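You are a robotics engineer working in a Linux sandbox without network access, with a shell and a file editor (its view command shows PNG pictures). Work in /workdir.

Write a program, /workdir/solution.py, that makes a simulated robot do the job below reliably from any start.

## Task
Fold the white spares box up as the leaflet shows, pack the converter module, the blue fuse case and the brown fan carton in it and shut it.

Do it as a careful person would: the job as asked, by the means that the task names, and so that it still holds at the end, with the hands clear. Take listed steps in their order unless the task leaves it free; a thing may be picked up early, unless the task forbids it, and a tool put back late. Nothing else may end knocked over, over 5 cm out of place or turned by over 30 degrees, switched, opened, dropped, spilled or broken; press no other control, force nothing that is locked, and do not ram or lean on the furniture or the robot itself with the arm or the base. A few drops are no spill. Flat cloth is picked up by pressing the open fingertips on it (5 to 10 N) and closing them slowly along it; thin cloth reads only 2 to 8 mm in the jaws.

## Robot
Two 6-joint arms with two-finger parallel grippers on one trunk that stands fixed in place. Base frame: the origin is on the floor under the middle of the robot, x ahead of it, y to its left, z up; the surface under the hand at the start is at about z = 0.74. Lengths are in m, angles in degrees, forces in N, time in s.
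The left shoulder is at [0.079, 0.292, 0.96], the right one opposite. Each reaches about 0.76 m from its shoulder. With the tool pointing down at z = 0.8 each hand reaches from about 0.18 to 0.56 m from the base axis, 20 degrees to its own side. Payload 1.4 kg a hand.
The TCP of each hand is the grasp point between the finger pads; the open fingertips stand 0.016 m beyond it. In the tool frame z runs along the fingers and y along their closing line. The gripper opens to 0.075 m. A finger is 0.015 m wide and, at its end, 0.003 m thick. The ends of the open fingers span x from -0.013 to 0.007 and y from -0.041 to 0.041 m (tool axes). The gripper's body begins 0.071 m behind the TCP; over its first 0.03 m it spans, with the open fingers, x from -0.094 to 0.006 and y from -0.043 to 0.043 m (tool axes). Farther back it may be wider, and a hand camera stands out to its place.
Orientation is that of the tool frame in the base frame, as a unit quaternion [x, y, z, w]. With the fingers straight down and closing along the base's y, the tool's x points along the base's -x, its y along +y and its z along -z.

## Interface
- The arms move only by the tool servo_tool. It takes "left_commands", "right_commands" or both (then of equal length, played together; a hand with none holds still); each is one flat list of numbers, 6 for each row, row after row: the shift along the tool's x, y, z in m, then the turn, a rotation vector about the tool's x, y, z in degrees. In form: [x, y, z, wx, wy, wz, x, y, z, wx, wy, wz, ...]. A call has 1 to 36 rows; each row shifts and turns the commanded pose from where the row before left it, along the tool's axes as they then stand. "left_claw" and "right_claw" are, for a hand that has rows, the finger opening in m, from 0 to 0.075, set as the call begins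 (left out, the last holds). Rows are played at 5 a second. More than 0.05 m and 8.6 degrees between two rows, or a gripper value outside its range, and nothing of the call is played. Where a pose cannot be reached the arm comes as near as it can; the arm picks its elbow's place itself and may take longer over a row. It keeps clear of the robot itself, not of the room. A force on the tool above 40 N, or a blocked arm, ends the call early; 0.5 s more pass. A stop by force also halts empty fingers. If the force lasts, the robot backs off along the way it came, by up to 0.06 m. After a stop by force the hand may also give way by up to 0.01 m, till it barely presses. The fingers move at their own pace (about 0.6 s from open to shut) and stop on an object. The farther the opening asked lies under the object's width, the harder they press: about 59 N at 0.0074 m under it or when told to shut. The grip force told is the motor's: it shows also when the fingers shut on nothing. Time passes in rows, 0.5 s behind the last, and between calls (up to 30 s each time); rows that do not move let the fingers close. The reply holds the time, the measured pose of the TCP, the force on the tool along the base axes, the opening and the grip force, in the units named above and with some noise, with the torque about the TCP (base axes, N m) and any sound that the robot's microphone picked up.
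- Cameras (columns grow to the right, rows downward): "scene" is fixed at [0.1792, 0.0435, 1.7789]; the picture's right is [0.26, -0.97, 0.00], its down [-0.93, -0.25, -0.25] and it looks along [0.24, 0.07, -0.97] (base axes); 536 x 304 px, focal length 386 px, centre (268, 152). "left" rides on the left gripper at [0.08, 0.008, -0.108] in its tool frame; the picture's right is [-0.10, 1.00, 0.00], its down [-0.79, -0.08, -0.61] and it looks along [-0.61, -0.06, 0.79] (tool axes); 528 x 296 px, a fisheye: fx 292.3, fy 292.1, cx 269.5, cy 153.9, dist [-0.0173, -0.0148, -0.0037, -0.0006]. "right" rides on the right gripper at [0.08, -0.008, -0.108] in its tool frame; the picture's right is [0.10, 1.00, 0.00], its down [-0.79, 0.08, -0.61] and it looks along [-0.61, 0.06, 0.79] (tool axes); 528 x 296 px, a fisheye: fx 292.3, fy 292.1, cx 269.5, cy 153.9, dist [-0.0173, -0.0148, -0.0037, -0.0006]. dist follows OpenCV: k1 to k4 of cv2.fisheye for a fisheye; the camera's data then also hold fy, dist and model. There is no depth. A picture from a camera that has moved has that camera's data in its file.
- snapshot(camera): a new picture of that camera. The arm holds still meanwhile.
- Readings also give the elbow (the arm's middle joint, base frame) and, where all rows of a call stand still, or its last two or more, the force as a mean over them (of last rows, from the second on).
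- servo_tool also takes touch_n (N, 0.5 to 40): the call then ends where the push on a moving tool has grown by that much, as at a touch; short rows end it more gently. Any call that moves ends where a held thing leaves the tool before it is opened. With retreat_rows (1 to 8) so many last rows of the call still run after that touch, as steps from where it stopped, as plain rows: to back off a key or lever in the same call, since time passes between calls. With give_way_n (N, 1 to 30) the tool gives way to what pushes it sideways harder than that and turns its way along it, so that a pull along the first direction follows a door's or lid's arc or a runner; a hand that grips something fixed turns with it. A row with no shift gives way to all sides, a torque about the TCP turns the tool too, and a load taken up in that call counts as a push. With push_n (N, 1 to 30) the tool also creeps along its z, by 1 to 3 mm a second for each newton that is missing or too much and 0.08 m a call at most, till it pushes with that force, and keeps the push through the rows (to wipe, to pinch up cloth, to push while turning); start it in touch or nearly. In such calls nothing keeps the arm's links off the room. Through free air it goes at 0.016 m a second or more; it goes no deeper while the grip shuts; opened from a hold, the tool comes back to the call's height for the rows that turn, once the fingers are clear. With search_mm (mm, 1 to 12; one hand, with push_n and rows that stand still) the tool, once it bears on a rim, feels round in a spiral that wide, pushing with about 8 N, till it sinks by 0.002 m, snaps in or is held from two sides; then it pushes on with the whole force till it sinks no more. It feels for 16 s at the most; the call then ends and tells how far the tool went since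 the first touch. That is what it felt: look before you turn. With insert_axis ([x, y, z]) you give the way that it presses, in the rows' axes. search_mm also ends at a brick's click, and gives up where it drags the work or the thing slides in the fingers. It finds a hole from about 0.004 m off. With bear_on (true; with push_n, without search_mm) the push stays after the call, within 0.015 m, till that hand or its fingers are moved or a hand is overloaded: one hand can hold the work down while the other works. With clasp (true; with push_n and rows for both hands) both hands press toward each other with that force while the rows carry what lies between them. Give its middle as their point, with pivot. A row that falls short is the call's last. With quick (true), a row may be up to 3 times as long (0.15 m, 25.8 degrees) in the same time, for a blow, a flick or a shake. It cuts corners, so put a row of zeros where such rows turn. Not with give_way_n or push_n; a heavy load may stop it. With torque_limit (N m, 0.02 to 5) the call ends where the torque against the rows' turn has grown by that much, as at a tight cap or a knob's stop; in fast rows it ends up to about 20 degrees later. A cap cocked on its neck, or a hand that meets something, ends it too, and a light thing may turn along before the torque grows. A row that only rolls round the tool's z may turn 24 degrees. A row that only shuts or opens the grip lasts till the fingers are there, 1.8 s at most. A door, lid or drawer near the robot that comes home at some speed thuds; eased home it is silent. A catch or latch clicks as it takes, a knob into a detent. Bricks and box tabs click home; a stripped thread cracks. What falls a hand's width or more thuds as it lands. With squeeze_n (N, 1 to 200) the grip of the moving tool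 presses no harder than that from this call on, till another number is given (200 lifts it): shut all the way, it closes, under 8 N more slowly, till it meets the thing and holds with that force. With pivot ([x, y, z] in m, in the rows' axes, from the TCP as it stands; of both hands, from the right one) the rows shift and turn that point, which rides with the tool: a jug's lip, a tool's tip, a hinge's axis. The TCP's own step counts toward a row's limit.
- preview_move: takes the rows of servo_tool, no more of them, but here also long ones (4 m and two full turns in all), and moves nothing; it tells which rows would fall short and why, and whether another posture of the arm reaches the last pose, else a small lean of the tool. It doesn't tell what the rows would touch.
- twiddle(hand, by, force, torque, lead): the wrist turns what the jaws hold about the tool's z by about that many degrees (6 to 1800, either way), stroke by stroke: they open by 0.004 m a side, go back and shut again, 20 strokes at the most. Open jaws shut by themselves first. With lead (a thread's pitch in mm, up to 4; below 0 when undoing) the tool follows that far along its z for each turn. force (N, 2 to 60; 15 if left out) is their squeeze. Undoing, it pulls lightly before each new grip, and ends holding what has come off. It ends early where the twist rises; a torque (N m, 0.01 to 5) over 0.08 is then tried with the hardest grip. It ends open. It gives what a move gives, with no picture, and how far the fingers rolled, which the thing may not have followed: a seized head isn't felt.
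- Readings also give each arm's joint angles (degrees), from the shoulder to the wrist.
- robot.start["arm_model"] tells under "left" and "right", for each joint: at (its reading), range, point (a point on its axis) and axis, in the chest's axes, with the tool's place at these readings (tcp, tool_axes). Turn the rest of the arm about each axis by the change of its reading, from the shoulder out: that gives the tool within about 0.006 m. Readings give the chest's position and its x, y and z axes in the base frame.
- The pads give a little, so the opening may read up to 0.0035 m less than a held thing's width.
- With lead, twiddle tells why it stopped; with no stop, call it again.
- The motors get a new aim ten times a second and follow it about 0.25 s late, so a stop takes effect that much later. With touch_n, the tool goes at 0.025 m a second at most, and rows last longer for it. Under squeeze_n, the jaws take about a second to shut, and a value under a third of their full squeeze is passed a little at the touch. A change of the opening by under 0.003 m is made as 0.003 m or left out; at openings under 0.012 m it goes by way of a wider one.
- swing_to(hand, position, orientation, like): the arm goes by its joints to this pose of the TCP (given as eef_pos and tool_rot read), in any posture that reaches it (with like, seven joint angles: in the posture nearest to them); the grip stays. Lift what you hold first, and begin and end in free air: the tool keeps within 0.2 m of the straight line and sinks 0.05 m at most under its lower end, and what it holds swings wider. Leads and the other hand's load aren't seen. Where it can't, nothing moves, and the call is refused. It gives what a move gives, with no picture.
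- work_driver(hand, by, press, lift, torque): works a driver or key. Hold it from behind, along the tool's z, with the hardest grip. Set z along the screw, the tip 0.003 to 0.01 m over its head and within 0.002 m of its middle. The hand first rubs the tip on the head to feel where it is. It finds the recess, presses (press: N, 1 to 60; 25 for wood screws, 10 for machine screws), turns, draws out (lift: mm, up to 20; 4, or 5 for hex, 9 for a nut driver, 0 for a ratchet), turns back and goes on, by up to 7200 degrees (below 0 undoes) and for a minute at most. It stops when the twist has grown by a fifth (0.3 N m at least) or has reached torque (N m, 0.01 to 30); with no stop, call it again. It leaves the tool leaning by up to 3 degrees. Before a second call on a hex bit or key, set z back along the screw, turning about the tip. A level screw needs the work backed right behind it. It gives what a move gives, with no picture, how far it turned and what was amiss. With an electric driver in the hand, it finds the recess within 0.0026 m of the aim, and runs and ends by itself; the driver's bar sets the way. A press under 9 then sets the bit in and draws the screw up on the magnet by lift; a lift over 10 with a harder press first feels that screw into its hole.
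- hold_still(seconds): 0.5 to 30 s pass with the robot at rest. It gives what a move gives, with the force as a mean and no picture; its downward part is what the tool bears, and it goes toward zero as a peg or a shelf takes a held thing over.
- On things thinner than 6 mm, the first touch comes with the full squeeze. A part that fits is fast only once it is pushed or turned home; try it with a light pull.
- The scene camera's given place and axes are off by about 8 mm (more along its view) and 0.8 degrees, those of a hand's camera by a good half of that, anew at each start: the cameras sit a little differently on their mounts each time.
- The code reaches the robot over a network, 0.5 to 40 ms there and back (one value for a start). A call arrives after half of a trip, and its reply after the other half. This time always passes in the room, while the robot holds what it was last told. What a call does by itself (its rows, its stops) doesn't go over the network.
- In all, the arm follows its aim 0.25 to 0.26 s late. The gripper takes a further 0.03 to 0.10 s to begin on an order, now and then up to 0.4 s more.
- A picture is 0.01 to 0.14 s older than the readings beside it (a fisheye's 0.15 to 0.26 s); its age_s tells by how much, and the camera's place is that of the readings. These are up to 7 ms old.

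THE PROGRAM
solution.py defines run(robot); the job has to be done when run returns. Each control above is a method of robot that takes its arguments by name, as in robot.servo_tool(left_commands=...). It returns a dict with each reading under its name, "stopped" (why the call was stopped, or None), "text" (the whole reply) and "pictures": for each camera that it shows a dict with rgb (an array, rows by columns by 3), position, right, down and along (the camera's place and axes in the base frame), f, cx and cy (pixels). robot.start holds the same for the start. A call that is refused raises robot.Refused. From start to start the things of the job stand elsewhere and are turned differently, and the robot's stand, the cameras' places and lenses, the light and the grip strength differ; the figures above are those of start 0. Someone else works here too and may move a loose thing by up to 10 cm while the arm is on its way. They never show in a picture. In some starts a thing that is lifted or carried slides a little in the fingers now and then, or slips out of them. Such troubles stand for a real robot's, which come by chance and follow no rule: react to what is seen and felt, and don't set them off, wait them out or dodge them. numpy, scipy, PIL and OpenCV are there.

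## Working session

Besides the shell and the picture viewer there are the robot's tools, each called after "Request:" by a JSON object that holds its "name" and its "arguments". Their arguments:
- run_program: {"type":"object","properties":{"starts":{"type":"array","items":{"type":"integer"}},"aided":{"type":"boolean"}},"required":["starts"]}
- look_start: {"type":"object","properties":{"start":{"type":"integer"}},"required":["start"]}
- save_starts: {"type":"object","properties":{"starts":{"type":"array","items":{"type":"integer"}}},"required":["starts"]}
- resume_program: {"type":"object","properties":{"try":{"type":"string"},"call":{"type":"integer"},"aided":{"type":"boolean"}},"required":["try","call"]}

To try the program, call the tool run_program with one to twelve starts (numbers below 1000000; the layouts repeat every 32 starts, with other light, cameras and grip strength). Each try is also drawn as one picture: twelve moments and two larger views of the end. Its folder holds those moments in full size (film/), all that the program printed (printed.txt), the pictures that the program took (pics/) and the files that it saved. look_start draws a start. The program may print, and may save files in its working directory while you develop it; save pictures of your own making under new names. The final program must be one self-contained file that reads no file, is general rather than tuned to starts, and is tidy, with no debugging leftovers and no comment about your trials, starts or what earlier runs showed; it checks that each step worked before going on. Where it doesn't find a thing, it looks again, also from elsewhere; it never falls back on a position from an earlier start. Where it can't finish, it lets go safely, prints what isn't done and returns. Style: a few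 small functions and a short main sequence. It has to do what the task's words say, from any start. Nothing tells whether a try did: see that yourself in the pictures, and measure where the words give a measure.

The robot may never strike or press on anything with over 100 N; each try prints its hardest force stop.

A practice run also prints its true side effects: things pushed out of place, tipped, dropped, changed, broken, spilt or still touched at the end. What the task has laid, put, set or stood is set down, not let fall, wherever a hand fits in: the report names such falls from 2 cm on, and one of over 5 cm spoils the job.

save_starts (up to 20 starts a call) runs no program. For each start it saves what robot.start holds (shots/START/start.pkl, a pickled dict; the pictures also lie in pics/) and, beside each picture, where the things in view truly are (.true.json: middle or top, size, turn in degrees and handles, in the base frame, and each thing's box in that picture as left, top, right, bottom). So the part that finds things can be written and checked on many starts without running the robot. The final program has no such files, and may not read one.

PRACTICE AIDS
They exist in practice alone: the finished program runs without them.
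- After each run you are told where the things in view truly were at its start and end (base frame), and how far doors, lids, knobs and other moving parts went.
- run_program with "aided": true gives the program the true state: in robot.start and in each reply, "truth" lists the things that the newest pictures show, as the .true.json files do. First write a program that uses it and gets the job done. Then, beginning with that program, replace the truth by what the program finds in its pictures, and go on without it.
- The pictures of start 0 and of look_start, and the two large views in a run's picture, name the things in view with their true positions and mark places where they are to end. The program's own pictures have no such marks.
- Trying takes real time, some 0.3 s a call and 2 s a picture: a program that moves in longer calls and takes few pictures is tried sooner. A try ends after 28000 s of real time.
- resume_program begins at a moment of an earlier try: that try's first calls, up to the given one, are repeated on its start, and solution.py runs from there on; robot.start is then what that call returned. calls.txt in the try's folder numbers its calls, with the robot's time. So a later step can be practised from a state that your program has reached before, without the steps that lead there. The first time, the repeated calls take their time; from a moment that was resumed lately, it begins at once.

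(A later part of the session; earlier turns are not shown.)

```bash
cd /workdir; cat dev/cal.py dev/prim.py dev/plan.py
```

```text
from rig import *
from tips import find_tips
from scipy.optimize import least_squares
from scipy.ndimage import map_coordinates
def D(x): return pose(x[:3],Rot.from_rotvec(x[3:]).as_matrix())
def lg(T): return np.r_[T[:3,3],Rot.from_matrix(T[:3,:3]).as_rotvec()]
def app(T,P): return np.asarray(P)@T[:3,:3].T+T[:3,3]
SEG={'iw':[[(0,-193.3),(33,-193.3)],[(41,-196.2),(69,-196.2)],[(77,-193.3),(93,-193.3)],[(96.3,-189),(98.8,-143)]],
'ef':[[(107,-138.9),(141,-138.9)],[(144.2,-136.1),(151.5,-121.7)],[(153,-117),(153,-82)]],'s':[[(155,-75),(155,75)]],
'eb':[[(153.1,82),(153.1,115)],[(152.4,120.2),(144.5,135.9)],[(140,138.7),(108,138.7)]],
'w':[[(108.4,144.5),(119.9,154)],[(121.9,156.3),(130.6,168.5)],[(133,172.4),(140.6,187.2)],[(142.6,193),(142.6,261)],[(140.3,265.8),(101.3,281.2)]],
'fl':[[(92.4,291.2),(81.9,330.8)],[(79,334.2),(0,334.2)]],'base':[[(72,-77.9),(40,-77.9)],[(40,-73.3),(72,-73.3)],[(37.7,-76.5),(37.7,-74.7)],[(74.5,-74.7),(74.5,-76.5)]]}
def samples():
    S=[];N=[]
    for k,v in SEG.items():
        for a,b in np.array(v,float)/1000:
            n=max(2,int(np.linalg.norm(b-a)/0.004)); d=unit(b-a)
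            for t in np.linspace(0,1,n):
                p=a+(b-a)*t
                for m in (1,-1): S.append((p[0]*m,p[1],0.003,d[1]*m,-d[0],0)); N.append(k+('' if k in('iw','fl','base') else 'R' if m>0 else 'L'))
    return np.array(S),np.array(N)
S,SN=samples()
def meas(p,C,P,Nn,R):
    u=project(p,C,P); t=project(p,C,P+0.001*np.cross([0,0,1],Nn))-u; o=project(p,C,P+0.001*Nn)-u
    n=np.c_[t[:,1],-t[:,0]]; n/=np.linalg.norm(n,axis=1,keepdims=True)+1e-12; n*=np.sign((n*o).sum(1))[:,None]
    k=np.arange(-R-3,R+3.01,0.5); U=u[:,None]+n[:,None]*k[None,:,None]
    im=p['rgb'].astype(float); f=lambda c:map_coordinates(im[:,:,c],[U[...,1],U[...,0]],order=1,cval=np.nan)
    b=f(2); r=f(0)
    gr=np.nan_to_num(b[:,4:-8]-b[:,8:-4])
    sc=gr*np.exp(-0.5*(k[6:-6]/R/1.2)**2)
    j=np.clip(sc.argmax(1),1,gr.shape[1]-2); I=np.arange(len(j))
    a0,a1,a2=gr[I,j-1],gr[I,j],gr[I,j+1]; off=k[6+j]+0.5*np.clip(0.5*(a0-a2)/(a0-2*a1+a2-1e-9),-1,1)
    ok=(a1>35)&(b[I,j+1]>120)&(r[I,j+10]>b[I,j+10]*1.25)&(r[I,j+10]>70)
    return ok,u+n*off[:,None],n
def fitcam(p,C,Rs=(25,18,12,8,5,3,2.5),skip=()):
    """C: camera pose in the box frame"""
    s=S[~np.isin(SN,skip)]; x=np.zeros(6)
    for R in Rs:
        ok,m,n=meas(p,C@D(x),s[:,:3],s[:,3:],R)
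        r=least_squares(lambda x:np.r_[((project(p,C@D(x),s[ok,:3])-m[ok])*n[ok]).sum(1),x[:3]*R*20,x[3:]*R*4],x,loss='cauchy',f_scale=R/5); x=r.x
    return C@D(x),int((np.abs(r.fun)<0.6).sum())
TIP=np.array([[.0072,-.0386,.012],[.0072,.0386,.012]])
def mount(ps):
    p=ps[0]; Ms=np.array([lg(inv(q['T'])@campose(q)) for q in ps]); M=D(Ms.mean(0))
    t=find_tips(np.max([q['rgb'].max(2) for q in ps],0),p,M)
    r=least_squares(lambda x:(project(p,M,TIP+x)-t[:,:2]).ravel(),np.zeros(3)); M[:3,3]-=r.x
    return M
def truebox(g):
    t=g.truth; b=t['white spares box']; c=np.array(b['centre']); c[2]=0.74
    if abs(t['bw']['now'])<0.5 and abs(t['lid']['now'])<0.5: d=np.array(t['lid']['centre'])-np.array(t['fw']['pivot'])
    else: d=np.array(t['bw']['pivot'])-np.array(t['fw']['pivot'])
    return pose(c,rot([0,0,1],np.degrees(np.arctan2(d[1],d[0]))-90))
def calibrate(g,h,ps,B):
    A=g.arm[h]; M=mount(ps); obs=[]; dq=np.zeros(6)
    for p in ps:
        T=A.fk(p['q']+dq)@inv(A.fk(p['q']))@p['T']
        C,n=fitcam(p,inv(B)@T@M); obs.append((p['q'],p['T'],B@C@inv(M)))
        def res(v):
            o=[]
            for q,T,X in obs:
                e=lg(inv(X)@A.fk(q+v)@inv(A.fk(q))@T); o.append(np.r_[e[:3]*1000,e[3:]*57.3*3])
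            return np.r_[np.ravel(o),v/3]
        r=least_squares(res,dq); dq=r.x
    print(h,'dq',np.round(dq,2),'rms',np.round(r.fun[:-6].reshape(-1,6).std(0),1))
    g.__dict__.setdefault('dq',{})[h]=dq; g.__dict__.setdefault('M',{})[h]=M
def true(g,h):
    A=g.arm[h]; q=g.q(h); return A.fk(q+g.dq[h])@inv(A.fk(q))@g.T(h)
KP=np.array([80,80,80,10,10,10.])
def aim(g,h,T,q0=None):
    F=None
    if isinstance(T,tuple): T,F=T
    A=g.arm[h]; A2=A.rng; A.rng=A2+g.dq[h][:,None]
    q,e=A.ik(T,(g.q(h) if q0 is None else q0)+g.dq[h]); A.rng=A2
    if e>5e-4 or (np.abs(q-g.dq[h]-A2.mean(1))>np.diff(A2,axis=1)[:,0]/2-1.5).any(): print('UNREACH',h,np.round(T[:3,3],3),np.round(q-g.dq[h]),round(e,4))
    if F is not None:
        F=g.B[:3,:3]@F; J=A.jac(q)[1]; q=q+np.degrees(J.T@np.r_[F,np.cross(T[:3,2]*0.016,F)]/KP)
    return A.fk(q-g.dq[h])
def tool(g,tip,z,x,pt=(0,0,0.016)):
    """pose of the TCP with tool point pt at tip (mm, box frame)"""
    R=frame(z,x); return g.B@pose(np.array(tip)/1000-R@np.array(pt),R)
def mv(g,left=None,right=None,**kw):
    f=lambda h,w: None if w is None else [aim(g,h,T) for T in (w if isinstance(w,list) else [w])]
    return g.go(f('left',left),f('right',right),**kw)
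def rep(g,tag,hs=H):
    o='[%d] %s '%(g.n,tag); B=truebox(g)
    for h in hs:
        T=inv(B)@true(g,h); o+='| %s tip%s e%s F%s g%.1f '%(h[0],np.round(app(T,[0,0,.016])*1000,1),np.round(B[:3,:3].T@(g.T(h)[:3,3]-g.cmd[h][:3,3])*1000,1),np.round(B[:3,:3].T@g.F(h),1),g.r[h+'_finger_gap']*1000)
    b=g.truth['white spares box']; d=inv(g.B)@B
    print(o,'| box',np.round(d[:2,3]*1000),'%.1f t%s |'%(np.degrees(np.arctan2(d[1,0],d[0,0])),b['tilt']),g.angles(),*[v for k,v in g.r.items() if 'sound' in k or 'hear' in k])
def resume(robot,run,n,state='/workdir/runs/006_start0/state_24.pkl'):
    g=Rig(robot,state); g.n=n
    g.cmd=[c for k,r,c in pickle.load(open('/workdir/runs/%s/log.pkl'%run,'rb'))['log'] if k==n][-1]
    return g
def rep(g,tag,hs=H):
    o='[%d] %s '%(g.n,tag); B=truebox(g)
    for h in hs:
        T=inv(B)@true(g,h); o+='| %s tip%s F%s g%.1f '%(h[0],np.round(app(T,getattr(g,'pt',{}).get(h,[0,0,.0154]))*1000,1),np.round(B[:3,:3].T@g.F(h),1),g.r[h+'_finger_gap']*1000)
    b=g.truth['white spares box']; d=inv(g.B)@B
    print(o,'| box',np.round(d[:2,3]*1000),'%.1f t%s |'%(np.degrees(np.arctan2(d[1,0],d[0,0])),b['tilt']),g.angles(),*[v for k,v in g.r.items() if 'sound' in k or 'hear' in k])
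def track(g,h,Ts,gain=0.8,cap=(6,6,5,22,22,8),off=None,**kw):
    """closed loop along true poses; returns the joint offset reached"""
    A=g.arm[h]; off=np.zeros(6) if off is None else off
    for T in Ts:
        q,e=A.ik(T,g.q(h)+g.dq[h]); q=q-g.dq[h]
        g.go(**{h:A.fk(q+off)},**kw)
        off=np.clip(off+gain*(q-g.q(h)),-np.array(cap),cap)
    return off
from cal import *
TZ=.0154
def load(g,h,T,F=None,pt=(0,0,TZ),M=None,q0=None,off=0):
    """command that brings the true tool to T while it pushes with F (base axes) at its point pt"""
    A=g.arm[h]; A2=A.rng; A.rng=A2+g.dq[h][:,None]
    q,e=A.ik(T,(g.q(h) if q0 is None else q0)+g.dq[h]); A.rng=A2
    if e>5e-4 or (np.abs(q-g.dq[h]-A2.mean(1))>np.diff(A2,axis=1)[:,0]/2-1.5).any(): print('UNREACH',h,np.round(T[:3,3],3),np.round(q-g.dq[h]),round(e,4))
    if F is not None:
        F=np.array(F,float); q=q+np.degrees(A.jac(q)[1].T@np.r_[F,np.cross(T[:3,:3]@pt,F)+(0 if M is None else M)]/KP)
    return A.fk(q-g.dq[h]+off)
def at(p,R,pt=(0,0,TZ)): return pose(np.array(p)-R@np.array(pt),R)
def boxpose(x,y,yaw): return pose([x,y,.74],rot([0,0,1],yaw))
def yawof(B): return np.degrees(np.arctan2(B[1,0],B[0,0]))
def drag(g,h,B1,spot,xdir,F=10,tries=3):
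    """spot (mm) and camera direction in the box frame"""
    for _ in range(tries):
        g.snap('scene'); B0=truebox(g); d=inv(B0)@B1
        print('drag err',np.round(d[:2,3]*1000),round(yawof(d),1))
        if np.linalg.norm(d[:2,3])<.006 and abs(yawof(d))<2: break
        Tb=lambda z:at(np.r_[spot,z]/1000,frame([0,0,-1],xdir))
        g.go(**{h:[load(g,h,B0@Tb(70)),load(g,h,B0@Tb(10))],h+'_claw':.075})
        g.go(**{h:load(g,h,B0@Tb(3),[0,0,-F])},step=.01)
        n=int(max(np.linalg.norm(d[:2,3])/.02,abs(yawof(d))/5))+1; off=np.zeros(6); A=g.arm[h]
        for k in list(range(1,n+1))+[n]*2:
            T=pose(B0[:3,3]+(B1[:3,3]-B0[:3,3])*k/n,rot([0,0,1],yawof(B0)+yawof(d)*k/n))@Tb(3)
            g.go(**{h:load(g,h,T,[0,0,-F],off=off)})
            X=true(g,h); X[2,3]=T[2,3]; off=off+.8*(A.ik(T,g.q(h))[0]-A.ik(X,g.q(h))[0])
        X=true(g,h); g.go(**{h:[load(g,h,X),load(g,h,pose(X[:3,3]+[0,0,.07],X[:3,:3]))]},step=.02)
    g.B=truebox(g)
class Crease:
    def __init__(s,g,h,o,u,cam,lean=0):
        s.g=g; s.h=h; s.o=np.array(o,float)/1000; s.u=np.array(u,float); s.cam=np.array(cam,float); s.lean=lean
    def T(s,uA,zA,gap,b,F=0):
        g=s.g; R0=frame([0,0,-1],s.cam); sg=-np.sign(R0[:,1]@s.u)
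        R=rot(np.cross(s.u,[0,0,1]),b)@R0@rot([0,1,0],s.lean)
        pt=(0 if abs(s.lean)<2 else -.007 if s.lean>0 else .0063,sg*gap/2000,TZ); g.pt={s.h:pt}
        T=g.B@at(s.o+s.u*uA/1000+[0,0,zA/1000],R,pt)
        return load(g,s.h,T,[0,0,-F],pt)
    def go(s,*way,claw=None,**kw):
        if claw is not None: kw[s.h+'_claw']=claw/1000
        return s.g.go(**{s.h:[s.T(*w) for w in way]},**kw)
    def gap(s): return s.g.r[s.h+'_finger_gap']*1000
def ratchet(c,key,r,tops=(20,45,50,50,50),sq=15,F=25,b0=-4):
    g=c.g; a=lambda: g.truth[key]['now']
    for i,top in enumerate(tops):
        w=8+r*np.cos(np.radians(a())); w0=min(75,w+8)
        c.go((-8+w-w0+4,12,w0,b0),claw=w0,squeeze_n=200); c.go((-8+w-w0+4,3,w0,b0,3),step=.005); c.go((-8,3,w,b0,3),claw=w,still=1)
        c.go((-8,3,w,b0,F)); c.go((-8,3,w,b0,F),claw=0,squeeze_n=sq,still=4); a1=a(); w=c.gap()
        if w<25: print('pinched',a1); return
        c.go((-6,3,w-3,top/2,F),(-4,3,w-6,top,F),turn=6,still=1); o=(a(),round(c.gap()))
        c.go((-4,3,c.gap()+8,top,8),claw=min(75,c.gap()+8),still=1,squeeze_n=200); c.go((-10,3,75,top,3),claw=75,still=1); c.go((-15,12,75,0)); g.B=truebox(g)
        print(g.n,'squeezed',a1,round(w),'top',o,'rest',a())
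def swing(c,b,r=20.5,F=6):
    t=np.radians(b); return (-r*np.sin(t)-1.5*np.cos(t),1.5+r*np.cos(t)-1.5*np.sin(t),3,b,F)
def ratchet(c,key,r,tops=(20,45,50,50,50),sq=14,F=25,b0=-2.5):
    g=c.g; a=lambda: g.truth[key]['now']
    for i,top in enumerate(tops):
        e=r*np.cos(np.radians(a())); w=e+10; d=min(20,(75-e)*.62)
        c.go((-d,12,75,b0),claw=75,squeeze_n=200); c.go((-d,3,75,b0,3),step=.005); c.go((-d/2-5,3,w,b0,3),claw=w,still=1)
        c.go((-d/2-5,3,w,b0,F)); c.go((-d/2-5,3,w,b0,F),claw=w-3.5,still=1); f0=g.r[c.h+'_grasp_force']
        c.go((-d/2-5,3,w,b0,F),claw=0,squeeze_n=sq,still=2); a1=a(); w=c.gap()
        if w<25: print('pinched',a1); return
        c.go((-8,3,w,top/2,F),(-6,3,w-3,top,F),turn=6,still=1); o=(a(),round(c.gap()),g.r[c.h+'_grasp_force'])
        c.go((-6,3,c.gap()+8,top,8),claw=min(75,c.gap()+8),still=1,squeeze_n=200); c.go((-10,3,75,top,3),claw=75,still=1); c.go((-15,12,75,0)); g.B=truebox(g)
        print(g.n,'squeezed',a1,f0,round(w),'top',o,'rest',a())
from prim import *
HAND=np.array([(x,y,z) for x in(-94,6) for y in(-43,43) for z in(-71,-101)]+[(x,y,z) for x in(62,100) for y in(-25,25) for z in(-95,-128)])/1000
def margin(A,Ts,q=None,z0=.745):
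    """smallest joint margin (deg), lowest hand point, beam clearance"""
    m=99; low=9; beam=9; qs=[]
    for T in Ts:
        if q is None:
            best=None
            for j6 in(-80,0,80):
                s=A.at.copy(); s[5]=j6; r=A.ik(T,s)
                if best is None or r[1]<best[1]: best=r
            q,e=best
        else: q,e=A.ik(T,q)
        if e>5e-4: return -e*1000,0,0,[q]
        m=min(m,(np.diff(A.rng,axis=1)[:,0]/2-np.abs(q-A.rng.mean(1))).min()); qs.append(q)
        P=app(T,HAND); pts=A.chain(q)[1]; low=min(low,P[:,2].min()-z0,pts[3:5,2].min()-.047-z0)
        P=np.vstack([P,T[:3,3]]); d=lambda P:np.hypot(np.maximum(P[:,0]-.167,0),np.maximum(P[:,2]-.86,0)).min()
        beam=min(beam,d(P),d(pts[3:5])-.047)
    return m,low,beam,qs
def creaseT(B,o,u,cam,lean,uA,zA,gap,b):
    o=np.array(o,float)/1000; u=np.array(u,float)
    R0=frame([0,0,-1],cam); sg=-np.sign(R0[:,1]@u)
    R=rot(np.cross(u,[0,0,1]),b)@R0@rot([0,1,0],lean)
    pt=(0 if abs(lean)<2 else -.007 if lean>0 else .0063,sg*gap/2000,TZ)
    return B@at(o+u*uA/1000+[0,0,zA/1000],R,pt)
def options(arms,B,os,u,way,leans=(0,-15,15,-30,30),n=3):
    out=[]
    for h in H:
        for o in os:
            for sg in(1,-1):
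                cam=sg*np.cross(u,[0,0,1])
                for l in leans:
                    m,low,beam,qs=margin(arms[h],[creaseT(B,o,u,cam,l,*w) for w in way])
                    if m>0: out.append((round(min(m,25)-abs(l)/5+min(0,low*1000-10)+min(0,beam*1000-40),1),h,o,cam.astype(int).tolist(),l,round(m),round(low*1000),round(beam*1000),np.round(qs[-1]).astype(int).tolist()))
    return sorted(out,key=lambda r:-r[0])[:n]
WAY=[(-12,3,70,0),(-8,3,50,25),(-8,3,40,50),(-18,12,3,58)]
if __name__=='__main__':
    g=pickle.load(open('runs/028_start0/state_175.pkl','rb')); arms=g['arm']
    print(arms['left'].rng.tolist(),arms['right'].rng.tolist())
    for x,y,yaw in[(.40,.11,0),(.40,.11,15),(.40,.11,30),(.46,.11,0),(.46,.11,25),(.40,.2,0),(.46,.2,0),(.46,.2,-20)]:
        print(x,y,yaw)
        for r in options(arms,boxpose(x,y,yaw),[(-101.5,d,0) for d in(-45,45)],(-1,0,0),WAY,n=2): print('   ',r)
```

```bash
cd /workdir; cat dev/act.py; cat solution.py
```

```text
from plan import *
def best_q(A,T,q0=None):
    rs=[]
    for j6 in(-80,0,80):
        s=A.at.copy(); s[5]=j6; rs.append(A.ik(T,s))
    return min(rs,key=lambda r:r[1])[0]
def up(T,z): T=T.copy(); T[2,3]=max(T[2,3],z); return T
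def travel(g,h,T,z=.85,claw=None):
    """to the true pose T by way of height z"""
    A=g.arm[h]; kw={} if claw is None else {h+'_claw':claw/1000}
    q0=A.ik(up(true(g,h),z),g.q(h)+g.dq[h])[0]; q1=best_q(A,up(T,z))
    if true(g,h)[2,3]<z-.005: g.go(**{h:A.fk(q0-g.dq[h])})
    n=int(np.abs(q1-q0).max()/12)+1; W=[]
    for k in range(1,n+1):
        q=q0+(q1-q0)*k/n; X=A.fk(q)
        if X[2,3]<z-.01: q=A.ik(up(X,z),q)[0]
        W.append(A.fk(q-g.dq[h]))
    g.go(**{h:W},step=.045,turn=8,squeeze_n=200,**kw)
    g.go(**{h:load(g,h,T)})
def settle(g,h,T,n=2,F=None,pt=(0,0,TZ)):
    A=g.arm[h]; off=np.zeros(6)
    for _ in range(n):
        off=off+.7*(A.ik(T,g.q(h)+g.dq[h])[0]-g.dq[h]-g.q(h)); g.go(**{h:load(g,h,T,F,pt,off=off)})
    return off
def crease(g,o,u,way,hands=H,leans=(0,-15,15,-30,30)):
    r=[x for x in options(g.arm,g.B,o,u,way,leans,n=99) if x[1] in hands][0]; print(r)
    c=Crease(g,r[1],r[2],u,r[3],r[4]); c.true=lambda *w:creaseT(g.B,r[2],u,r[3],r[4],*w)
    return c
def slide(g,h,Tb,B1):
    """carry the pinched box to B1; Tb: tool pose in the box frame"""
    B0=g.B; d=inv(B0)@B1; n=int(max(np.linalg.norm(d[:2,3])/.025,abs(yawof(d))/6))+1
    W=[pose(B0[:3,3]+(B1[:3,3]-B0[:3,3])*k/n,rot([0,0,1],yawof(B0)+yawof(d)*k/n))@Tb for k in range(1,n+1)]
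    g.go(**{h:[load(g,h,T) for T in W]}); settle(g,h,W[-1]); g.B=B1
def park(g,h):
    s=1 if h=='left' else -1
    travel(g,h,pose([.30,.36*s,.97],DOWN),claw=75)
def ratchet(c,key,r,tops=(20,32,32,32,32,32),sq=16,F=28,b0=-2.5,hold=8):
    g=c.g; a=lambda: round(sum(g.truth[k]['now'] for k in key.split()),1)
    for i,top in enumerate(tops):
        e=r*np.cos(np.radians(a())); w=e+10; d=min(20,(75-e)*.62)
        c.go((-d,12,75,b0),claw=75,squeeze_n=200); c.go((-d,3,75,b0,3),step=.005); c.go((-d/2-5,3,w,b0,3),claw=w,still=1)
        c.go((-d/2-5,3,w,b0,F)); c.go((-d/2-5,3,w,b0,F),claw=w-3.5,still=1); f0=g.r[c.h+'_grasp_force']
        c.go((-d/2-5,3,w,b0,F),claw=0,squeeze_n=sq,still=2); a1=a(); w=c.gap()
        if w<25: print('pinched',a1); return True
        c.go((-8,3,w,top/2,F),(-6,3,w-3,top,F),turn=6,still=1); a2=a(); g.call('hold_still',seconds=hold); o=(a2,a(),round(c.gap()))
        c.go((-6,3,c.gap()+8,top,8),claw=min(75,c.gap()+8),still=1,squeeze_n=200); c.go((-10,3,75,top,3),claw=75,still=1); c.go((-15,12,75,0)); g.B=truebox(g)
        print(g.n,'squeezed',a1,f0,round(w),'top',o,'rest',a())
def bt(g,tip,z,x,pt=(0,0,TZ)): return g.B@at(np.array(tip,float)/1000,frame(z,x),pt)
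def lean(az,deg):
    """tool direction, deg off the vertical toward azimuth az"""
    a,d=np.radians([az,deg]); return np.array([np.cos(a)*np.sin(d),np.sin(a)*np.sin(d),-np.cos(d)])
def hold(g,h,spot,z,x,F=25):
    T=lambda k:bt(g,np.r_[spot,3]-np.array(z)*k,z,x)
    print('hold margin',np.round(margin(g.arm[h],[T(0)])[:3],3))
    travel(g,h,T(80),claw=0); g.go(**{h:load(g,h,T(8))}); settle(g,h,T(8),1); g.go(**{h:load(g,h,T(0),[0,0,-3])},step=.004); g.go(**{h:load(g,h,T(0),[0,0,-F])})
def unhold(g,h,d=.08):
    X=true(g,h); g.go(**{h:[load(g,h,X),load(g,h,pose(X[:3,3]+[0,0,d],X[:3,:3]))]},step=.02)
def ear(g,h,sx,sy,z,x,key,top=135,r=42,zt=32,hold=20):
    sk='sR' if sx>0 else 'sL'; th=np.radians(g.truth[sk]['now']); out=53*np.cos(th)
    def P(a,zz=zt,o=0):
        a=np.radians(a); d=np.array([-sx*np.sin(a),sy*np.cos(a)]); n=np.array([sx*np.cos(a),sy*np.sin(a)])
        return bt(g,np.r_[np.array([sx*101.5,sy*78.2])+r*d+(8+o)*n,zz],z,x)
    print('ear margin',np.round(margin(g.arm[h],[P(a) for a in(0,60,top)])[:3],3))
    travel(g,h,P(0,75,out+10),claw=0); g.go(**{h:load(g,h,P(0,zt,out+10))}); o=[]
    for a in range(0,top+1,15):
        g.go(**{h:load(g,h,P(a))}); o.append((a,g.truth[key]['now'],g.truth[sk]['now']))
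    print(o); rep(g,key,[h]); g.call('hold_still',seconds=hold); m=g.truth[key]['now']
    g.go(**{h:[load(g,h,P(a)) for a in(top-20,top-40,top-60,top-75)]+[load(g,h,P(top-75,80))]}); print('max',m,'rest',g.truth[key]['now'],g.truth[sk]['now'])
def earT(B,sx,sy,a,cs,r=36,zt=30,o=0):
    a=np.radians(a); d=np.array([-sx*np.sin(a),sy*np.cos(a),0]); n=np.array([sx*np.cos(a),sy*np.sin(a),0])
    return B@pose([sx*.1015,0,.0015],rot([0,sx,0],6*min(1,a/1.2)))@at((np.array([0,sy*78.2,zt])+r*d+o*n)/1000,frame([0,0,-1],cs*d))
def ear(g,h,sx,sy,cs,top=128,hold=30):
    key='e'+('f' if sy<0 else 'b')+('R' if sx>0 else 'L'); sk='s'+key[2]; P=lambda a,**k:earT(g.B,sx,sy,a,cs,**k)
    m=margin(g.arm[h],[P(a) for a in(0,60,top)]); print(key,'margin',np.round(m[:3],3))
    travel(g,h,P(0,zt=75,o=12),claw=55); g.go(**{h:load(g,h,P(0,o=12))}); off=settle(g,h,P(0,o=12),1)
    g.go(**{h:load(g,h,P(0),off=off),h+'_claw':0},still=4); o=[(g.r[h+'_finger_gap'],g.truth[sk]['now'])]
    for a in (30,60,90,110,top):
        g.go(**{h:[load(g,h,P(a-10),off=off),load(g,h,P(a),off=off)]}); o.append((a,g.truth[key]['now'],g.truth[sk]['now'],g.r[h+'_ft_torque'][2]))
    g.call("hold_still",seconds=hold); m=g.truth[key]['now']
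    g.go(**{h:[load(g,h,P(a)) for a in(top-15,95,80)]}); g.go(**{h:load(g,h,P(80)),h+'_claw':.03},still=2); g.go(**{h:load(g,h,P(80,zt=85))}); rep(g,'max %.0f'%m,[h])
def regrip(g,h,o,u,B1,cam,th=70):
    c=Crease(g,h,o,u,cam,0); c.true=lambda *w:creaseT(g.B,o,u,cam,0,*w)
    travel(g,h,c.true(-15,70,55,0),claw=55); c.go((-15,25,55,0)); c.go((-1.5,25,3,0),claw=0,still=4)
    slide(g,h,inv(g.B)@c.true(-1.5,25,3,0),B1); c.go((-15,25,55,0),claw=55,still=2); c.go((-15,75,55,0))
TS=np.array([(0,0,10,6),(-8,0,-15,17),(-22,0,-45,32)]+[(x,y,-88,22) for x in(-76,-44,-12) for y in(-25,25)]+[(80,0,-108,24),(40,0,-115,14),(-43,0,-125,42)])/1000
def spheres(A,q):
    T,p,_=A.chain(q); t=np.linspace(0,1,6)[:,None]; w=app(T,TS[-1,:3])
    P=np.vstack([app(T,TS[:,:3]),p[1]+(p[2]-p[1])*t,p[2]+(p[3]-p[2])*t,p[3]+(p[4]-p[3])*t[::2],p[4]+(w-p[4])*t[::2]])
    return P,np.r_[TS[:,3],[.047]*15,[.042]*3]
def clear(a,b): return (np.linalg.norm(a[0][:,None]-b[0][None],axis=2)-a[1][:,None]-b[1][None]).min()
def other(h): return H[h=='left']
def autohold(g,h,spots,Ts,F=10,dry=False):
    o=other(h); sp=[spheres(g.arm[o],best_q(g.arm[o],T)) for T in Ts]; out=[]; A=g.arm[h]
    for s in spots:
        p=app(g.B,np.r_[s,3]/1000); az=np.degrees(np.arctan2(*(p-A.pt[0])[1::-1]))
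        for da,l in((0,0),(0,15),(0,30),(-45,25),(45,25),(0,40)):
            for ca in(90,-90,180):
                R=frame(lean(az+da,l),lean(az+ca,90)); m,low,beam,qs=margin(A,[at(p,R)])
                if m>0:
                    c=min(clear(spheres(A,qs[0]),v) for v in sp)
                    out.append((min(m,20)+min(c*1000-60,0)/2+min(beam*1000-70,0)/2+min(low*1000-55,0)/2-l/8,s,da,l,ca,int(m),int(c*1000),int(beam*1000),int(low*1000),g.B[:3,:3].T@R))
    b=max(out,key=lambda r:r[0]); print('holder',b[:-1])
    if not dry: hold(g,h,b[1],b[-1][:,2],b[-1][:,0],F)

def radhold(g,h,s,da,l,ca,F=10):
    p=app(g.B,np.r_[s,3]/1000); az=np.degrees(np.arctan2(*(p-g.arm[h].pt[0])[1::-1])); R=g.B[:3,:3].T@frame(lean(az+da,l),lean(az+ca,90))
    hold(g,h,s,R[:,2],R[:,0],F)
class Wall(Crease):
    """way point: finger A's tip (inward, up), gap, tilt (+ = body inward), force (inward, down)"""
    def true(s,i,z,gap,b,*F): return creaseT(s.g.B,s.o*1000,s.u,s.cam,s.lean,-i,z,gap,b)
    def T(s,i,z,gap,b,Fi=0,Fd=0):
        g=s.g; sg=-np.sign(frame([0,0,-1],s.cam)[:,1]@s.u); pt=(0,sg*gap/2000,TZ); g.pt={s.h:pt}
        return load(g,s.h,s.true(i,z,gap,b),g.B[:3,:3]@(-s.u*Fi-[0,0,Fd]),pt,off=getattr(s,'off',0))
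def ang(g,keys): return ' '.join('%s %.0f'%(k,g.truth[k]['now']) for k in keys.split())
def brief(g,h,tag,keys):
    B=truebox(g); T=inv(B)@true(g,h)
    print(g.n,tag,np.round(app(T,g.pt[h])*1000).astype(int),'F',np.round(B[:3,:3].T@g.F(h)).astype(int),'g%.0f'%(g.r[h+'_finger_gap']*1000),ang(g,keys),'t',g.truth['white spares box']['tilt'],*[v for k,v in g.r.items() if 'sound' in k or 'hear' in k])
CAP=np.array([5,5,4,20,20,8.])
def follow(c,*way,ds=9,gain=.7,extra=0,cb=None):
    g=c.g; h=c.h; A=g.arm[h]; c.off=getattr(c,'off',0)+np.zeros(6)
    for w in way:
        w=np.array(w,float); w0=np.array(getattr(c,'w',w),float); n=max(1,int(np.ceil(np.abs((w-w0)[:4]*[1,1,.7,1.5]).max()/ds)))
        for k in list(range(1,n+1))+[n]*extra:
            v=w0+(w-w0)*k/n; kw={'claw':v[2] if v[2]>3.1 else 0} if abs(w[2]-w0[2])>1 else {}
            c.go(v,**kw)
            c.off=np.clip(c.off+gain*(A.ik(c.true(*v),g.q(h)+g.dq[h])[0]-g.dq[h]-g.q(h)),-CAP,CAP)
        c.w=w
        if cb: cb(w)
def hinge_torque(c):
    g=c.g; h=c.h; B=truebox(g); ax=B[:3,:3]@np.cross(c.u,[0,0,1]); p=app(B,c.o)
    return -float(ax@(np.array(g.r[h+'_ft_torque'])+np.cross(true(g,h)[:3,3]-p,g.F(h))))
K='fw wt iw sL sR efL efR'
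def four_ears(g):
    park(g,'right'); radhold(g,'right',(0,-172),0,30,90); g.B=truebox(g)
    for e in[(1,1,1),(1,-1,1),(-1,1,-1)]: ear(g,'left',*e)
    unhold(g,'right'); g.B=truebox(g); radhold(g,'right',(75,-175),50,35,135); g.B=truebox(g)
    ear(g,'left',-1,-1,-1); unhold(g,'right'); park(g,'right'); g.snap('scene'); g.B=truebox(g)
def inner_up(g,B1):
    c=crease(g,[(-25,-134.5,0)],(0,-1,0),[(-12,3,70,0),(-8,3,50,25),(-8,3,45,50)],['left'],(0,))
    travel(g,c.h,c.true(-12,70,75,0),claw=75); g.snap(c.h)
    ratchet(c,'wt iw',58.8,tops=(30,40,40,40,40,40),hold=30,b0=-4)
    g.B=truebox(g); c=Wall(g,'left',(-25,-134.5,0),(0,-1,0),(-1,0,0))
    c.go((18,3,18,0)); c.go((12,3,40,0),claw=40,still=2,squeeze_n=200); c.go((10,25,40,0)); g.B=truebox(g); c.go((-3,25,3,0),claw=0,still=4); g.B=truebox(g)
    slide(g,'left',inv(g.B)@c.true(-3,25,3,0),B1); c.go((5,25,50,0),claw=50,still=2); c.go((5,90,50,0)); g.B=truebox(g)
def front_up(g,h='right'):
    c=Wall(g,h,(-10,-81.5,0),(0,-1,0),(-1,0,0),-20)
    def P(a,p):
        r=np.radians; return (-53*np.cos(r(a))-33*np.cos(r(p))-2*np.sin(r(p)),1.5+53*np.sin(r(a))+32*np.sin(r(p)),3,p-90)
    travel(g,h,c.true(-75,85,50,-25),claw=50); c.go((-52,38,50,-25)); c.off=settle(g,h,c.true(-52,38,50,-25),1)
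    c.go(P(0,65),claw=0,still=4); brief(g,h,'pinch',K); c.w=P(0,65)
    follow(c,*[P(a,65+a*.4) for a in(20,40,55,70)]); brief(g,h,'up',K)
    g.call('hold_still',seconds=30); c.off=0; c.go(P(50,75)); c.go((-25,80,50,-15),claw=50,still=2); c.go((-40,125,75,-15),claw=75); c.go((-100,125,75,-15),(-100,70,75,-15)); g.B=truebox(g); brief(g,h,'free',K); g.snap(h)
import sys; sys.path.insert(0,'/workdir/dev')
from act import *
def run(robot):
    g=resume(robot,'038_start0',279)
    try: main(g)
    finally: g.dump()
def main(g):
    g.snap('scene'); g.B=truebox(g); h='right'
    regrip(g,'left',(-101.5,0,0),(-1,0,0),boxpose(.39,.27,0),(0,1,0)); g.snap('scene'); g.B=truebox(g)
    four_ears(g); g.save()
    inner_up(g,boxpose(.40,.14,0))
    hold(g,'left',(-10,35),lean(-90,15),(-1,0,0),25); g.snap('scene'); g.B=truebox(g); print(ang(g,K)); g.save()
    front_up(g); g.save()
    c=Wall(g,h,(-10,-81.5,0),(0,-1,0),(-1,0,0),-20); cb=lambda w:brief(g,h,w[:2],K)
    follow(c,(-80,56,75,-18),(-52,56,75,-18),(-20,68,75,-18),(5,74,75,-18),(20,68,75,-18),(30,54,75,-20),cb=cb)
    g.snap(h); g.save()
    follow(c,(32,50,37,-20),(32,38,36,-18),(24,26,28,-12),(14,17,17,-6),(7,14,10,0),cb=cb)
    c.go((7,14,10,0),claw=0,still=3); brief(g,h,'shut',K); g.snap(h); g.save()
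```

View /workdir/start0/pics/000_scene.png

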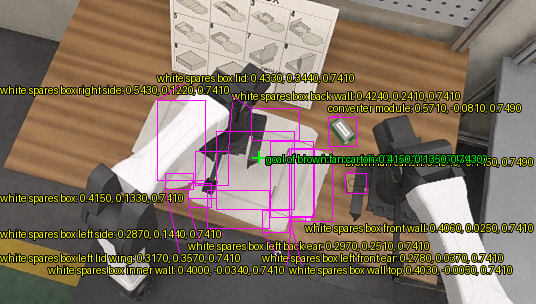

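```bash
cd /workdir; ls runs/039_start0 runs/039_start0/pics runs/039_start0/film; tail -50 runs/039_start0/printed.txt; cat shots/0/pics/*scene*.true.json | head -150
```

```text
runs/039_start0:
calls.txt
film
film.png
log.pkl
pics
printed.txt
solution.py
state_372.pkl
state_432.pkl
state_452.pkl
state_469.pkl
state_481.pkl

runs/039_start0/film:
00_427s.png
01_450s.png
02_532s.png
03_537s.png
04_606s.png
05_658s.png
06_770s.png
07_781s.png
08_874s.png
09_921s.png
10_1005s.png
11_1025s.png

runs/039_start0/pics:
325_scene.json
325_scene.png
336_scene.json
336_scene.png
421_scene.json
421_scene.png
425_left.json
425_left.png
484_scene.json
484_scene.png
504_right.json
504_right.png
522_right.json
522_right.png
534_right.json
534_right.png
hold margin [33.104  0.051  0.089]
ebR margin [22.682  0.105  0.215]
[314] max 123 | l tip[ 86.6 110.8  82.1] F[-2.1 -0.5 -1.1] g30.1  | box [-4. -0.] 1.6 t0 | sL=84.8 bw=-0.2 ebL=-0.9 efL=-0.9 sR=78.2 ebR=72.6 wR=0.8 efR=-0.9
efR margin [15.094  0.105  0.213]
[329] max 128 | l tip[ 67.8 -57.9  83.5] F[ 0.4 -0.3 -1.3] g30.1  | box [-2. -0.] 1.8 t0 | sL=84.7 ebL=-0.8 efL=-0.8 sR=83.5 ebR=72.6 wR=0.8 efR=76.1
ebL margin [40.363  0.112  0.048]
[344] max 127 | l tip[-80.4 112.   84.3] F[-1.   0.1 -1.6] g30.1  | box [0. 0.] 0.6 t0 | sL=84.5 ebL=75.6 efL=-0.8 sR=83.5 wL=0.2 ebR=72.5 efR=76.1
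hold margin [39.975  0.04   0.207]
efL margin [42.368  0.112  0.048]
[367] max 128 | l tip[-76.5 -59.8  84.7] F[-0.5  0.4 -1.5] g30.1  | box [5. 3.] -0.8 t0 | sL=85.1 ebL=75.5 fw=-1.1 efL=76.3 wt=0.3 sR=83.5 ebR=72.5 iw=0.6 efR=76.0
#### state 372 
(25.0, 'left', (-25, -134.5, 0), [-1, 0, 0], 0, 38, 38, 103, [5, 43, 113, 19, 40, 6])
387 squeezed 1.3 10.3 67 top (39.3, 35.6, 52) rest 11.8
398 squeezed 11.9 1.4 63 top (58.4, 57.1, 50) rest 29.1
409 squeezed 29.3 0.6 57 top (99.6, 127.7, 3) rest 80.0
pinched 90.9
hold margin [57.07   0.07   0.122]
fw 1 wt 7 iw 73 sL 85 sR 84 efL 75 efR 65
#### state 432 
437 pinch [  -4 -152   31] F [ 0 -1  1] g2 fw -0 wt 4 iw 61 sL 85 sR 84 efL 75 efR 65 t 0
446 up [  -8 -106   85] F [-7 -7 -3] g2 fw 59 wt 4 iw 32 sL 79 sR 75 efL 81 efR 79 t 0
451 free [  -3 -184   74] F [0 0 1] g75 fw 32 wt 4 iw 49 sL 79 sR 75 efL 76 efR 76 t 0
#### state 452 
453 [-80.  56.] [  -3 -167   59] F [0 0 1] g75 fw 32 wt 4 iw 49 sL 79 sR 75 efL 76 efR 76 t 0
457 [-52.  56.] [  -4 -134   58] F [-1 -2  0] g75 fw 32 wt 5 iw 54 sL 79 sR 75 efL 76 efR 76 t 0
461 [-20.  68.] [  -4 -104   69] F [-2 -2  0] g75 fw 50 wt 8 iw 71 sL 78 sR 75 efL 78 efR 76 t 0
464 [ 5. 74.] [ -4 -75  77] F [-1 -2  1] g75 fw 51 wt 10 iw 87 sL 77 sR 75 efL 77 efR 76 t 0
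466 [20. 68.] [ -5 -60  70] F [-3 -2  0] g75 fw 32 wt 7 iw 64 sL 77 sR 75 efL 76 efR 76 t 0
468 [30. 54.] [ -3 -62  56] F [ 1 -2  4] g75 fw 21 wt 7 iw 68 sL 77 sR 75 efL 76 efR 76 t 0
#### state 469 
472 [32. 50.] [ -4 -84  40] F [ -2 -16   7] g38 fw 20 wt 15 iw 109 sL 77 sR 75 efL 77 efR 77 t 0
474 [32. 38.] [ -8 -13  55] F [ 0 -2  0] g37 fw 33 wt 6 iw 66 sL 77 sR 76 efL 76 efR 76 t 0
476 [24. 26.] [ -3 -57  30] F [-1 -2  0] g28 fw 30 wt 6 iw 62 sL 77 sR 76 efL 76 efR 76 t 0
478 [14. 17.] [ -4 -69  19] F [-1  0 -1] g17 fw 29 wt 6 iw 62 sL 77 sR 76 efL 76 efR 76 t 0
479 [ 7. 14.] [ -5 -76  16] F [ 0 -2  0] g10 fw 29 wt 6 iw 62 sL 77 sR 76 efL 76 efR 76 t 0
480 shut [ -4 -76  16] F [-1 -1  0] g0 fw 29 wt 6 iw 62 sL 77 sR 76 efL 76 efR 76 t 0
#### state 481 
{"time_s": 0.0, "things": [{"name": "white spares box", "centre": [0.415, 0.133, 0.741], "size": [0.203, 0.163, 0.003], "yaw": -5.0, "tilt": 0, "foot_top_z": [0.74, 0.743], "box": [216, 131, 294, 209]}, {"name": "converter module", "centre": [0.571, -0.081, 0.749], "size": [0.076, 0.044, 0.018], "yaw": -130.0, "tilt": 0, "foot_top_z": [0.74, 0.758], "box": [328, 117, 356, 146]}, {"name": "white spares box inside", "top": [0.415, 0.135, 0.743], "size": [0.176, 0.126], "yaw": -5.0}, {"name": "blue fuse case", "centre": [0.406, -0.308, 0.749], "size": [0.07, 0.045, 0.019], "yaw": -120.0, "tilt": 0, "foot_top_z": [0.74, 0.759]}, {"name": "brown fan carton", "centre": [0.434, -0.145, 0.749], "size": [0.05, 0.05, 0.018], "yaw": 18.0, "tilt": 0, "foot_top_z": [0.74, 0.758], "box": [345, 173, 366, 193]}, {"name": "white spares box left side", "centre": [0.287, 0.144, 0.741], "moves": "turns", "axis": [0.09, 1.0, 0.0], "pivot": [0.314, 0.142, 0.741], "now": 0.0, "shut_open": [90.0, 0.0], "box": [207, 190, 269, 228]}, {"name": "white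 spares box back wall", "centre": [0.424, 0.241, 0.741], "moves": "turns", "axis": [1.0, -0.09, 0.0], "pivot": [0.422, 0.214, 0.741], "now": -0.0, "shut_open": [90.0, 0.0], "box": [195, 151, 228, 185]}, {"name": "white spares box left back ear", "centre": [0.297, 0.251, 0.741], "handles": [[0.309, 0.273, 0.741]], "moves": "turns", "axis": [1.0, -0.09, 0.0], "pivot": [0.293, 0.222, 0.741], "now": 0.0, "shut_open": [90.0, 0.0], "box": [188, 183, 211, 207]}, {"name": "white spares box front wall", "centre": [0.406, 0.025, 0.741], "moves": "turns", "axis": [-1.0, 0.09, 0.0], "pivot": [0.408, 0.052, 0.741], "now": -0.0, "shut_open": [90.0, 0.0], "box": [270, 141, 313, 217]}, {"name": "white spares box left front ear", "centre": [0.278, 0.037, 0.741], "handles": [[0.287, 0.014, 0.741]], "moves": "turns", "axis": [-1.0, 0.09, 0.0], "pivot": [0.28, 0.066, 0.741], "now": -0.0, "shut_open": [90.0, 0.0], "box": [262, 210, 289, 232]}, {"name": "white spares box wall top", "centre": [0.403, -0.005, 0.741], "moves": "turns", "axis": [-1.0, 0.09, 0.0], "pivot": [0.403, -0.001, 0.741], "now": -0.0, "shut_open": [90.0, 0.0], "box": [289, 148, 314, 216]}, {"name": "white spares box right side", "centre": [0.543, 0.122, 0.741], "moves": "turns", "axis": [-0.09, -1.0, 0.0], "pivot": [0.516, 0.124, 0.741], "now": 0.0, "shut_open": [90.0, 0.0], "box": [251, 108, 299, 140]}, {"name": "white spares box lid", "centre": [0.433, 0.344, 0.741], "moves": "turns", "axis": [1.0, -0.09, 0.0], "pivot": [0.427, 0.267, 0.741], "now": 0.0, "shut_open": [90.0, 0.0], "box": [157, 100, 205, 180]}, {"name": "white spares box left lid wing", "centre": [0.317, 0.357, 0.741], "handles": [[0.301, 0.371, 0.741]], "moves": "turns", "axis": [0.09, 1.0, 0.0], "pivot": [0.337, 0.352, 0.741], "now": 0.0, "shut_open": [90.0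, 0.0], "box": [165, 173, 193, 189]}, {"name": "white spares box right back ear", "centre": [0.552, 0.229, 0.741], "handles": [[0.55, 0.252, 0.741]], "moves": "turns", "axis": [1.0, -0.09, 0.0], "pivot": [0.55, 0.2, 0.741], "now": 0.0, "shut_open": [90.0, 0.0]}, {"name": "white spares box inner wall", "centre": [0.4, -0.034, 0.741], "handles": [[0.399, -0.052, 0.741]], "moves": "turns", "axis": [-1.0, 0.09, 0.0], "pivot": [0.403, -0.008, 0.741], "now": -0.0, "shut_open": [90.0, 0.0], "box": [291, 149, 332, 221]}]}
```

View /workdir/runs/039_start0/film.png

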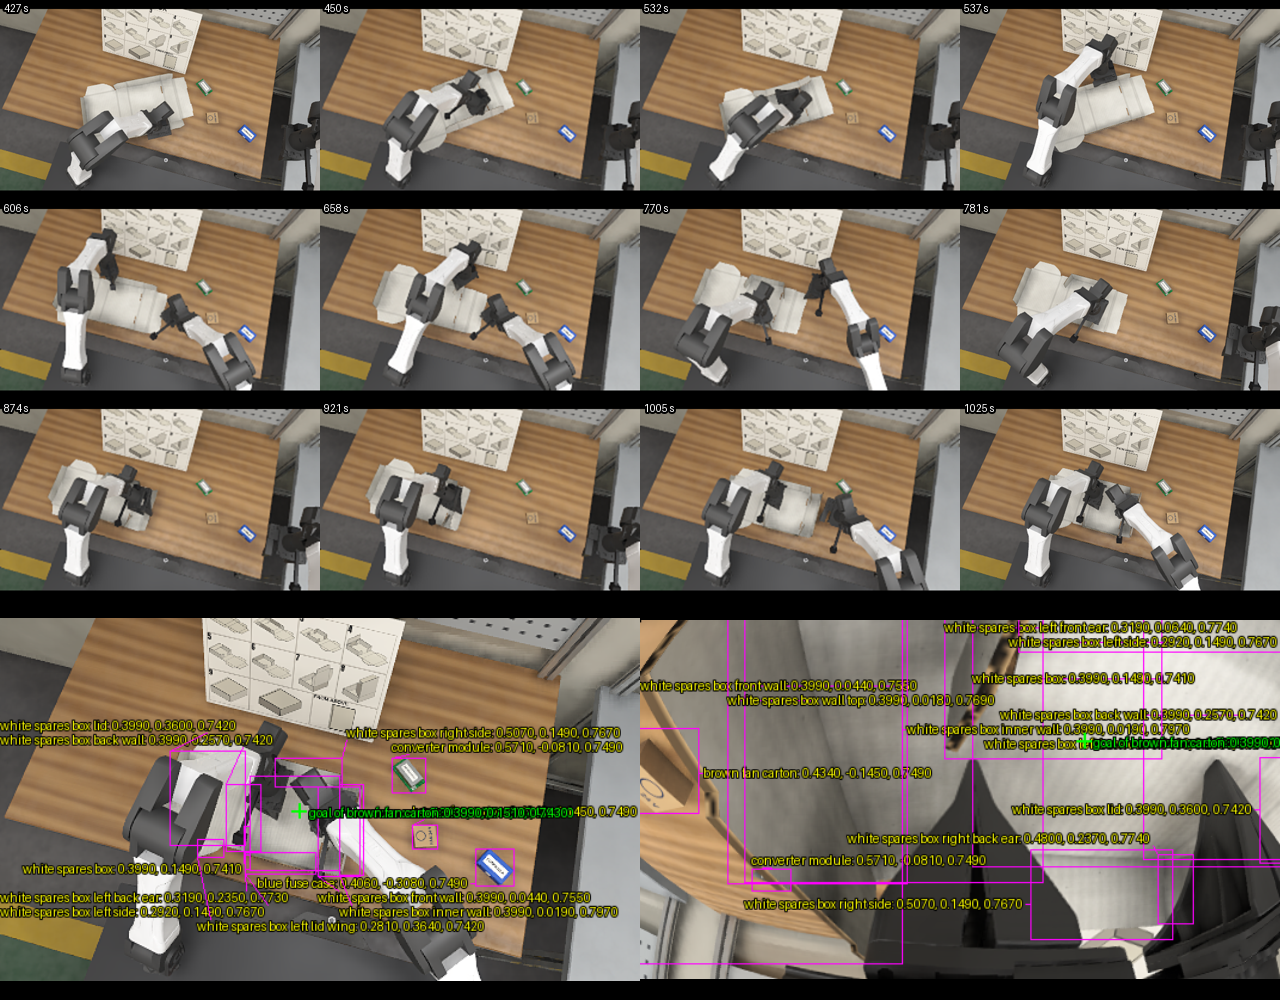

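```bash
cd /workdir; ls v | head -100; ls runs; cat dev/scan.py; cat dev/tips.py; cat dev/show.py
```

```text
all_a.png
all_b.png
all_c.png
cal.pkl
leaf.png
m.png
m2.png
map0.png
map1.png
o.png
probe_body.pkl
s0_left.png
s0_right.png
s0_scene.png
003_start10
004_start0
005_start0
006_start0
007_start0
008_start0
009_start0
010_start0
011_start0
012_start0
013_start0
014_start0
015_start0
016_start0
017_start0
018_start0
019_start0
020_start0
021_start0
022_start0
023_start0
024_start0
025_start0
026_start0
027_start0
028_start0
029_start0
030_start0
031_start0
032_start0
033_start0
034_start0
035_start0
036_start0
037_start0
038_start0
039_start0
from act import *
S0=pickle.load(open('/workdir/runs/028_start0/state_175.pkl','rb')); arms=S0['arm']
TS=np.array([(0,0,10,6),(-8,0,-15,17),(-22,0,-45,32)]+[(x,y,-88,22) for x in(-76,-44,-12) for y in(-25,25)]+[(80,0,-108,24),(40,0,-115,14),(-43,0,-125,42)])/1000
def spheres(A,q):
    T,p,_=A.chain(q); t=np.linspace(0,1,6)[:,None]; w=app(T,TS[-1,:3])
    P=np.vstack([app(T,TS[:,:3]),p[1]+(p[2]-p[1])*t,p[2]+(p[3]-p[2])*t,p[3]+(p[4]-p[3])*t[::2],p[4]+(w-p[4])*t[::2]])
    return P,np.r_[TS[:,3],[.047]*15,[.042]*3]
def clear(a,b): return (np.linalg.norm(a[0][:,None]-b[0][None],axis=2)-a[1][:,None]-b[1][None]).min()
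def earT(B,sx,sy,a,l,cs,r=36,zt=30):
    a=np.radians(a); d=np.array([-sx*np.sin(a),sy*np.cos(a),0]); l=np.radians(l)
    return B@at((np.array([sx*101.5,sy*78.2,zt])+r*d)/1000,frame(-np.sin(l)*d+[0,0,-np.cos(l)],cs*d))
def holders(B,h):
    out=[]
    for x in(-60,0,60):
        for y in(-50,0,50):
            p=app(B,[x/1000,y/1000,.003]); J=arms[h].pt[0]; az=np.degrees(np.arctan2(p[1]-J[1],p[0]-J[0]))
            for da,l in((0,15),(0,30),(-45,30),(45,30)):
                for ca in(90,-90):
                    T=at(p,frame(lean(az+da,l),lean(az+ca,90))); m,low,beam,qs=margin(arms[h],[T])
                    if m>8 and beam>.04: out.append(((x,y,da,l,ca),spheres(arms[h],qs[0])))
    return out
if __name__=='__main__':
  import sys
  for x,y,yaw in eval(sys.argv[1]):
    B=boxpose(x,y,yaw); Hs={h:holders(B,h) for h in H}; print(x,y,yaw)
    for sx,sy in((1,-1),(1,1),(-1,-1),(-1,1)):
        res=[]
        for h,o in(H,H[::-1]):
            for l in(0,15,28):
                for cs in(1,-1):
                    m,low,beam,qs=margin(arms[h],[earT(B,sx,sy,a,l,cs) for a in(0,40,80,125)])
                    if m<3 or beam<.035 or not Hs[o]: continue
                    sp=[spheres(arms[h],q) for q in qs]
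                    c,k=max((min(clear(s,v) for s in sp),k) for k,v in Hs[o])
                    res.append((min(m,20)+min(c*1000-40,0)-l/5,h,l,cs,int(m),int(c*1000),k))
        print('  ',sx,sy,[r[1:] for r in sorted(res,reverse=True)[:2]])
from rig import *
from scipy.optimize import least_squares
def find_tips(grey,pic,M):
    out=[]
    for s in (-1,1):
        u=project(pic,M,np.array([[.007,s*.0385,.016]]))[0]
        x0,y0=int(u[0])-32,int(u[1])-32
        w=cv2.resize(grey[y0:y0+72,x0:x0+64].astype(np.float32),None,fx=4,fy=4,interpolation=cv2.INTER_LINEAR)
        lo=np.percentile(w,3); 
        n,lab,st,_=cv2.connectedComponentsWithStats((w<lo+0.45*(np.percentile(w,60)-lo)).astype(np.uint8))
        k=np.bincount(lab[-1],minlength=n)[1:].argmax()+1
        ys,xs=np.nonzero(lab==k); top=ys<ys.min()+8
        out.append([x0+(xs[top].mean()+.5)/4-.5,y0+(ys.min())/4-.5, np.percentile(w,60)-lo])
    return np.array(out)
if __name__=='__main__':
    for h in H:
        E=[]
        for i in range(32):
            s=pickle.load(open('shots/%d/start.pkl'%i,'rb')); p=s['pictures'][h]
            M=inv(pose(s[h+'_eef_pos'],Rot.from_quat(s[h+'_tool_rot']).as_matrix()))@campose(p)
            t=find_tips(p['rgb'].max(2),p,M)
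            r=least_squares(lambda x:(project(p,M,np.array([[.007,-.0385,.016],[.007,.0385,.016]])+x)-t[:,:2]).ravel(),np.zeros(3))
            if np.abs(r.fun).max()<2 and t[:,2].min()>70: E.append(np.r_[r.x*1000,r.fun[1],M[:3,3]*1000,p['f'],p['cx'],p['cy']])
        E=np.array(E); print(h,len(E),np.round(E.mean(0),2),np.round(E.std(0),2),np.round(np.median(E,0),2),sep='\n')
    L=pickle.load(open('runs/005_start0/log.pkl','rb'))
    for h in H:
        ps=[p for p in L['pics'] if p['cam']==h and p['tag']=='cal']; p=ps[0]; M=inv(p['T'])@campose(p)
        for g in [np.max([p['rgb'].max(2) for p in ps],0),np.median([p['rgb'].max(2) for p in ps],0),ps[2]['rgb'].max(2)]:
            t=find_tips(g,p,M); r=least_squares(lambda x:(project(p,M,np.array([[.007,-.0385,.016],[.007,.0385,.016]])+x)-t[:,:2]).ravel(),np.zeros(3)); print(h,r.x*1000,r.fun)
import sys; sys.path.insert(0,'/workdir/dev')
from prim import *
run,h,a,b=sys.argv[1],sys.argv[2],int(sys.argv[3]),int(sys.argv[4]); keys=sys.argv[5:]
import glob
L=pickle.load(open(glob.glob('runs/%s*/log.pkl'%run)[0],'rb'))['log']
for n,r,c in L:
    if a<=n<=b and 'clock' in r:
        T=pose(r[h+'_eef_pos'],Rot.from_quat(r[h+'_tool_rot']).as_matrix()); t={SHORT.get(x['name'],x['name']):x for x in r.get('truth') or []}
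        print(n,np.round(T[:3,3]*1000),'e',np.round((T[:3,3]-c[h][:3,3])*1000),'F',r[h+'_force'],'M',r[h+'_ft_torque'],'g%.1f/%.0f'%(r[h+'_finger_gap']*1000,r[h+'_grasp_force']),np.round(np.array(r[h+'_joint angles'])[[0,1,3,4,5,6]]).astype(int),*['%s=%s'%(k,t[k]['now']) for k in keys if k in t])
```

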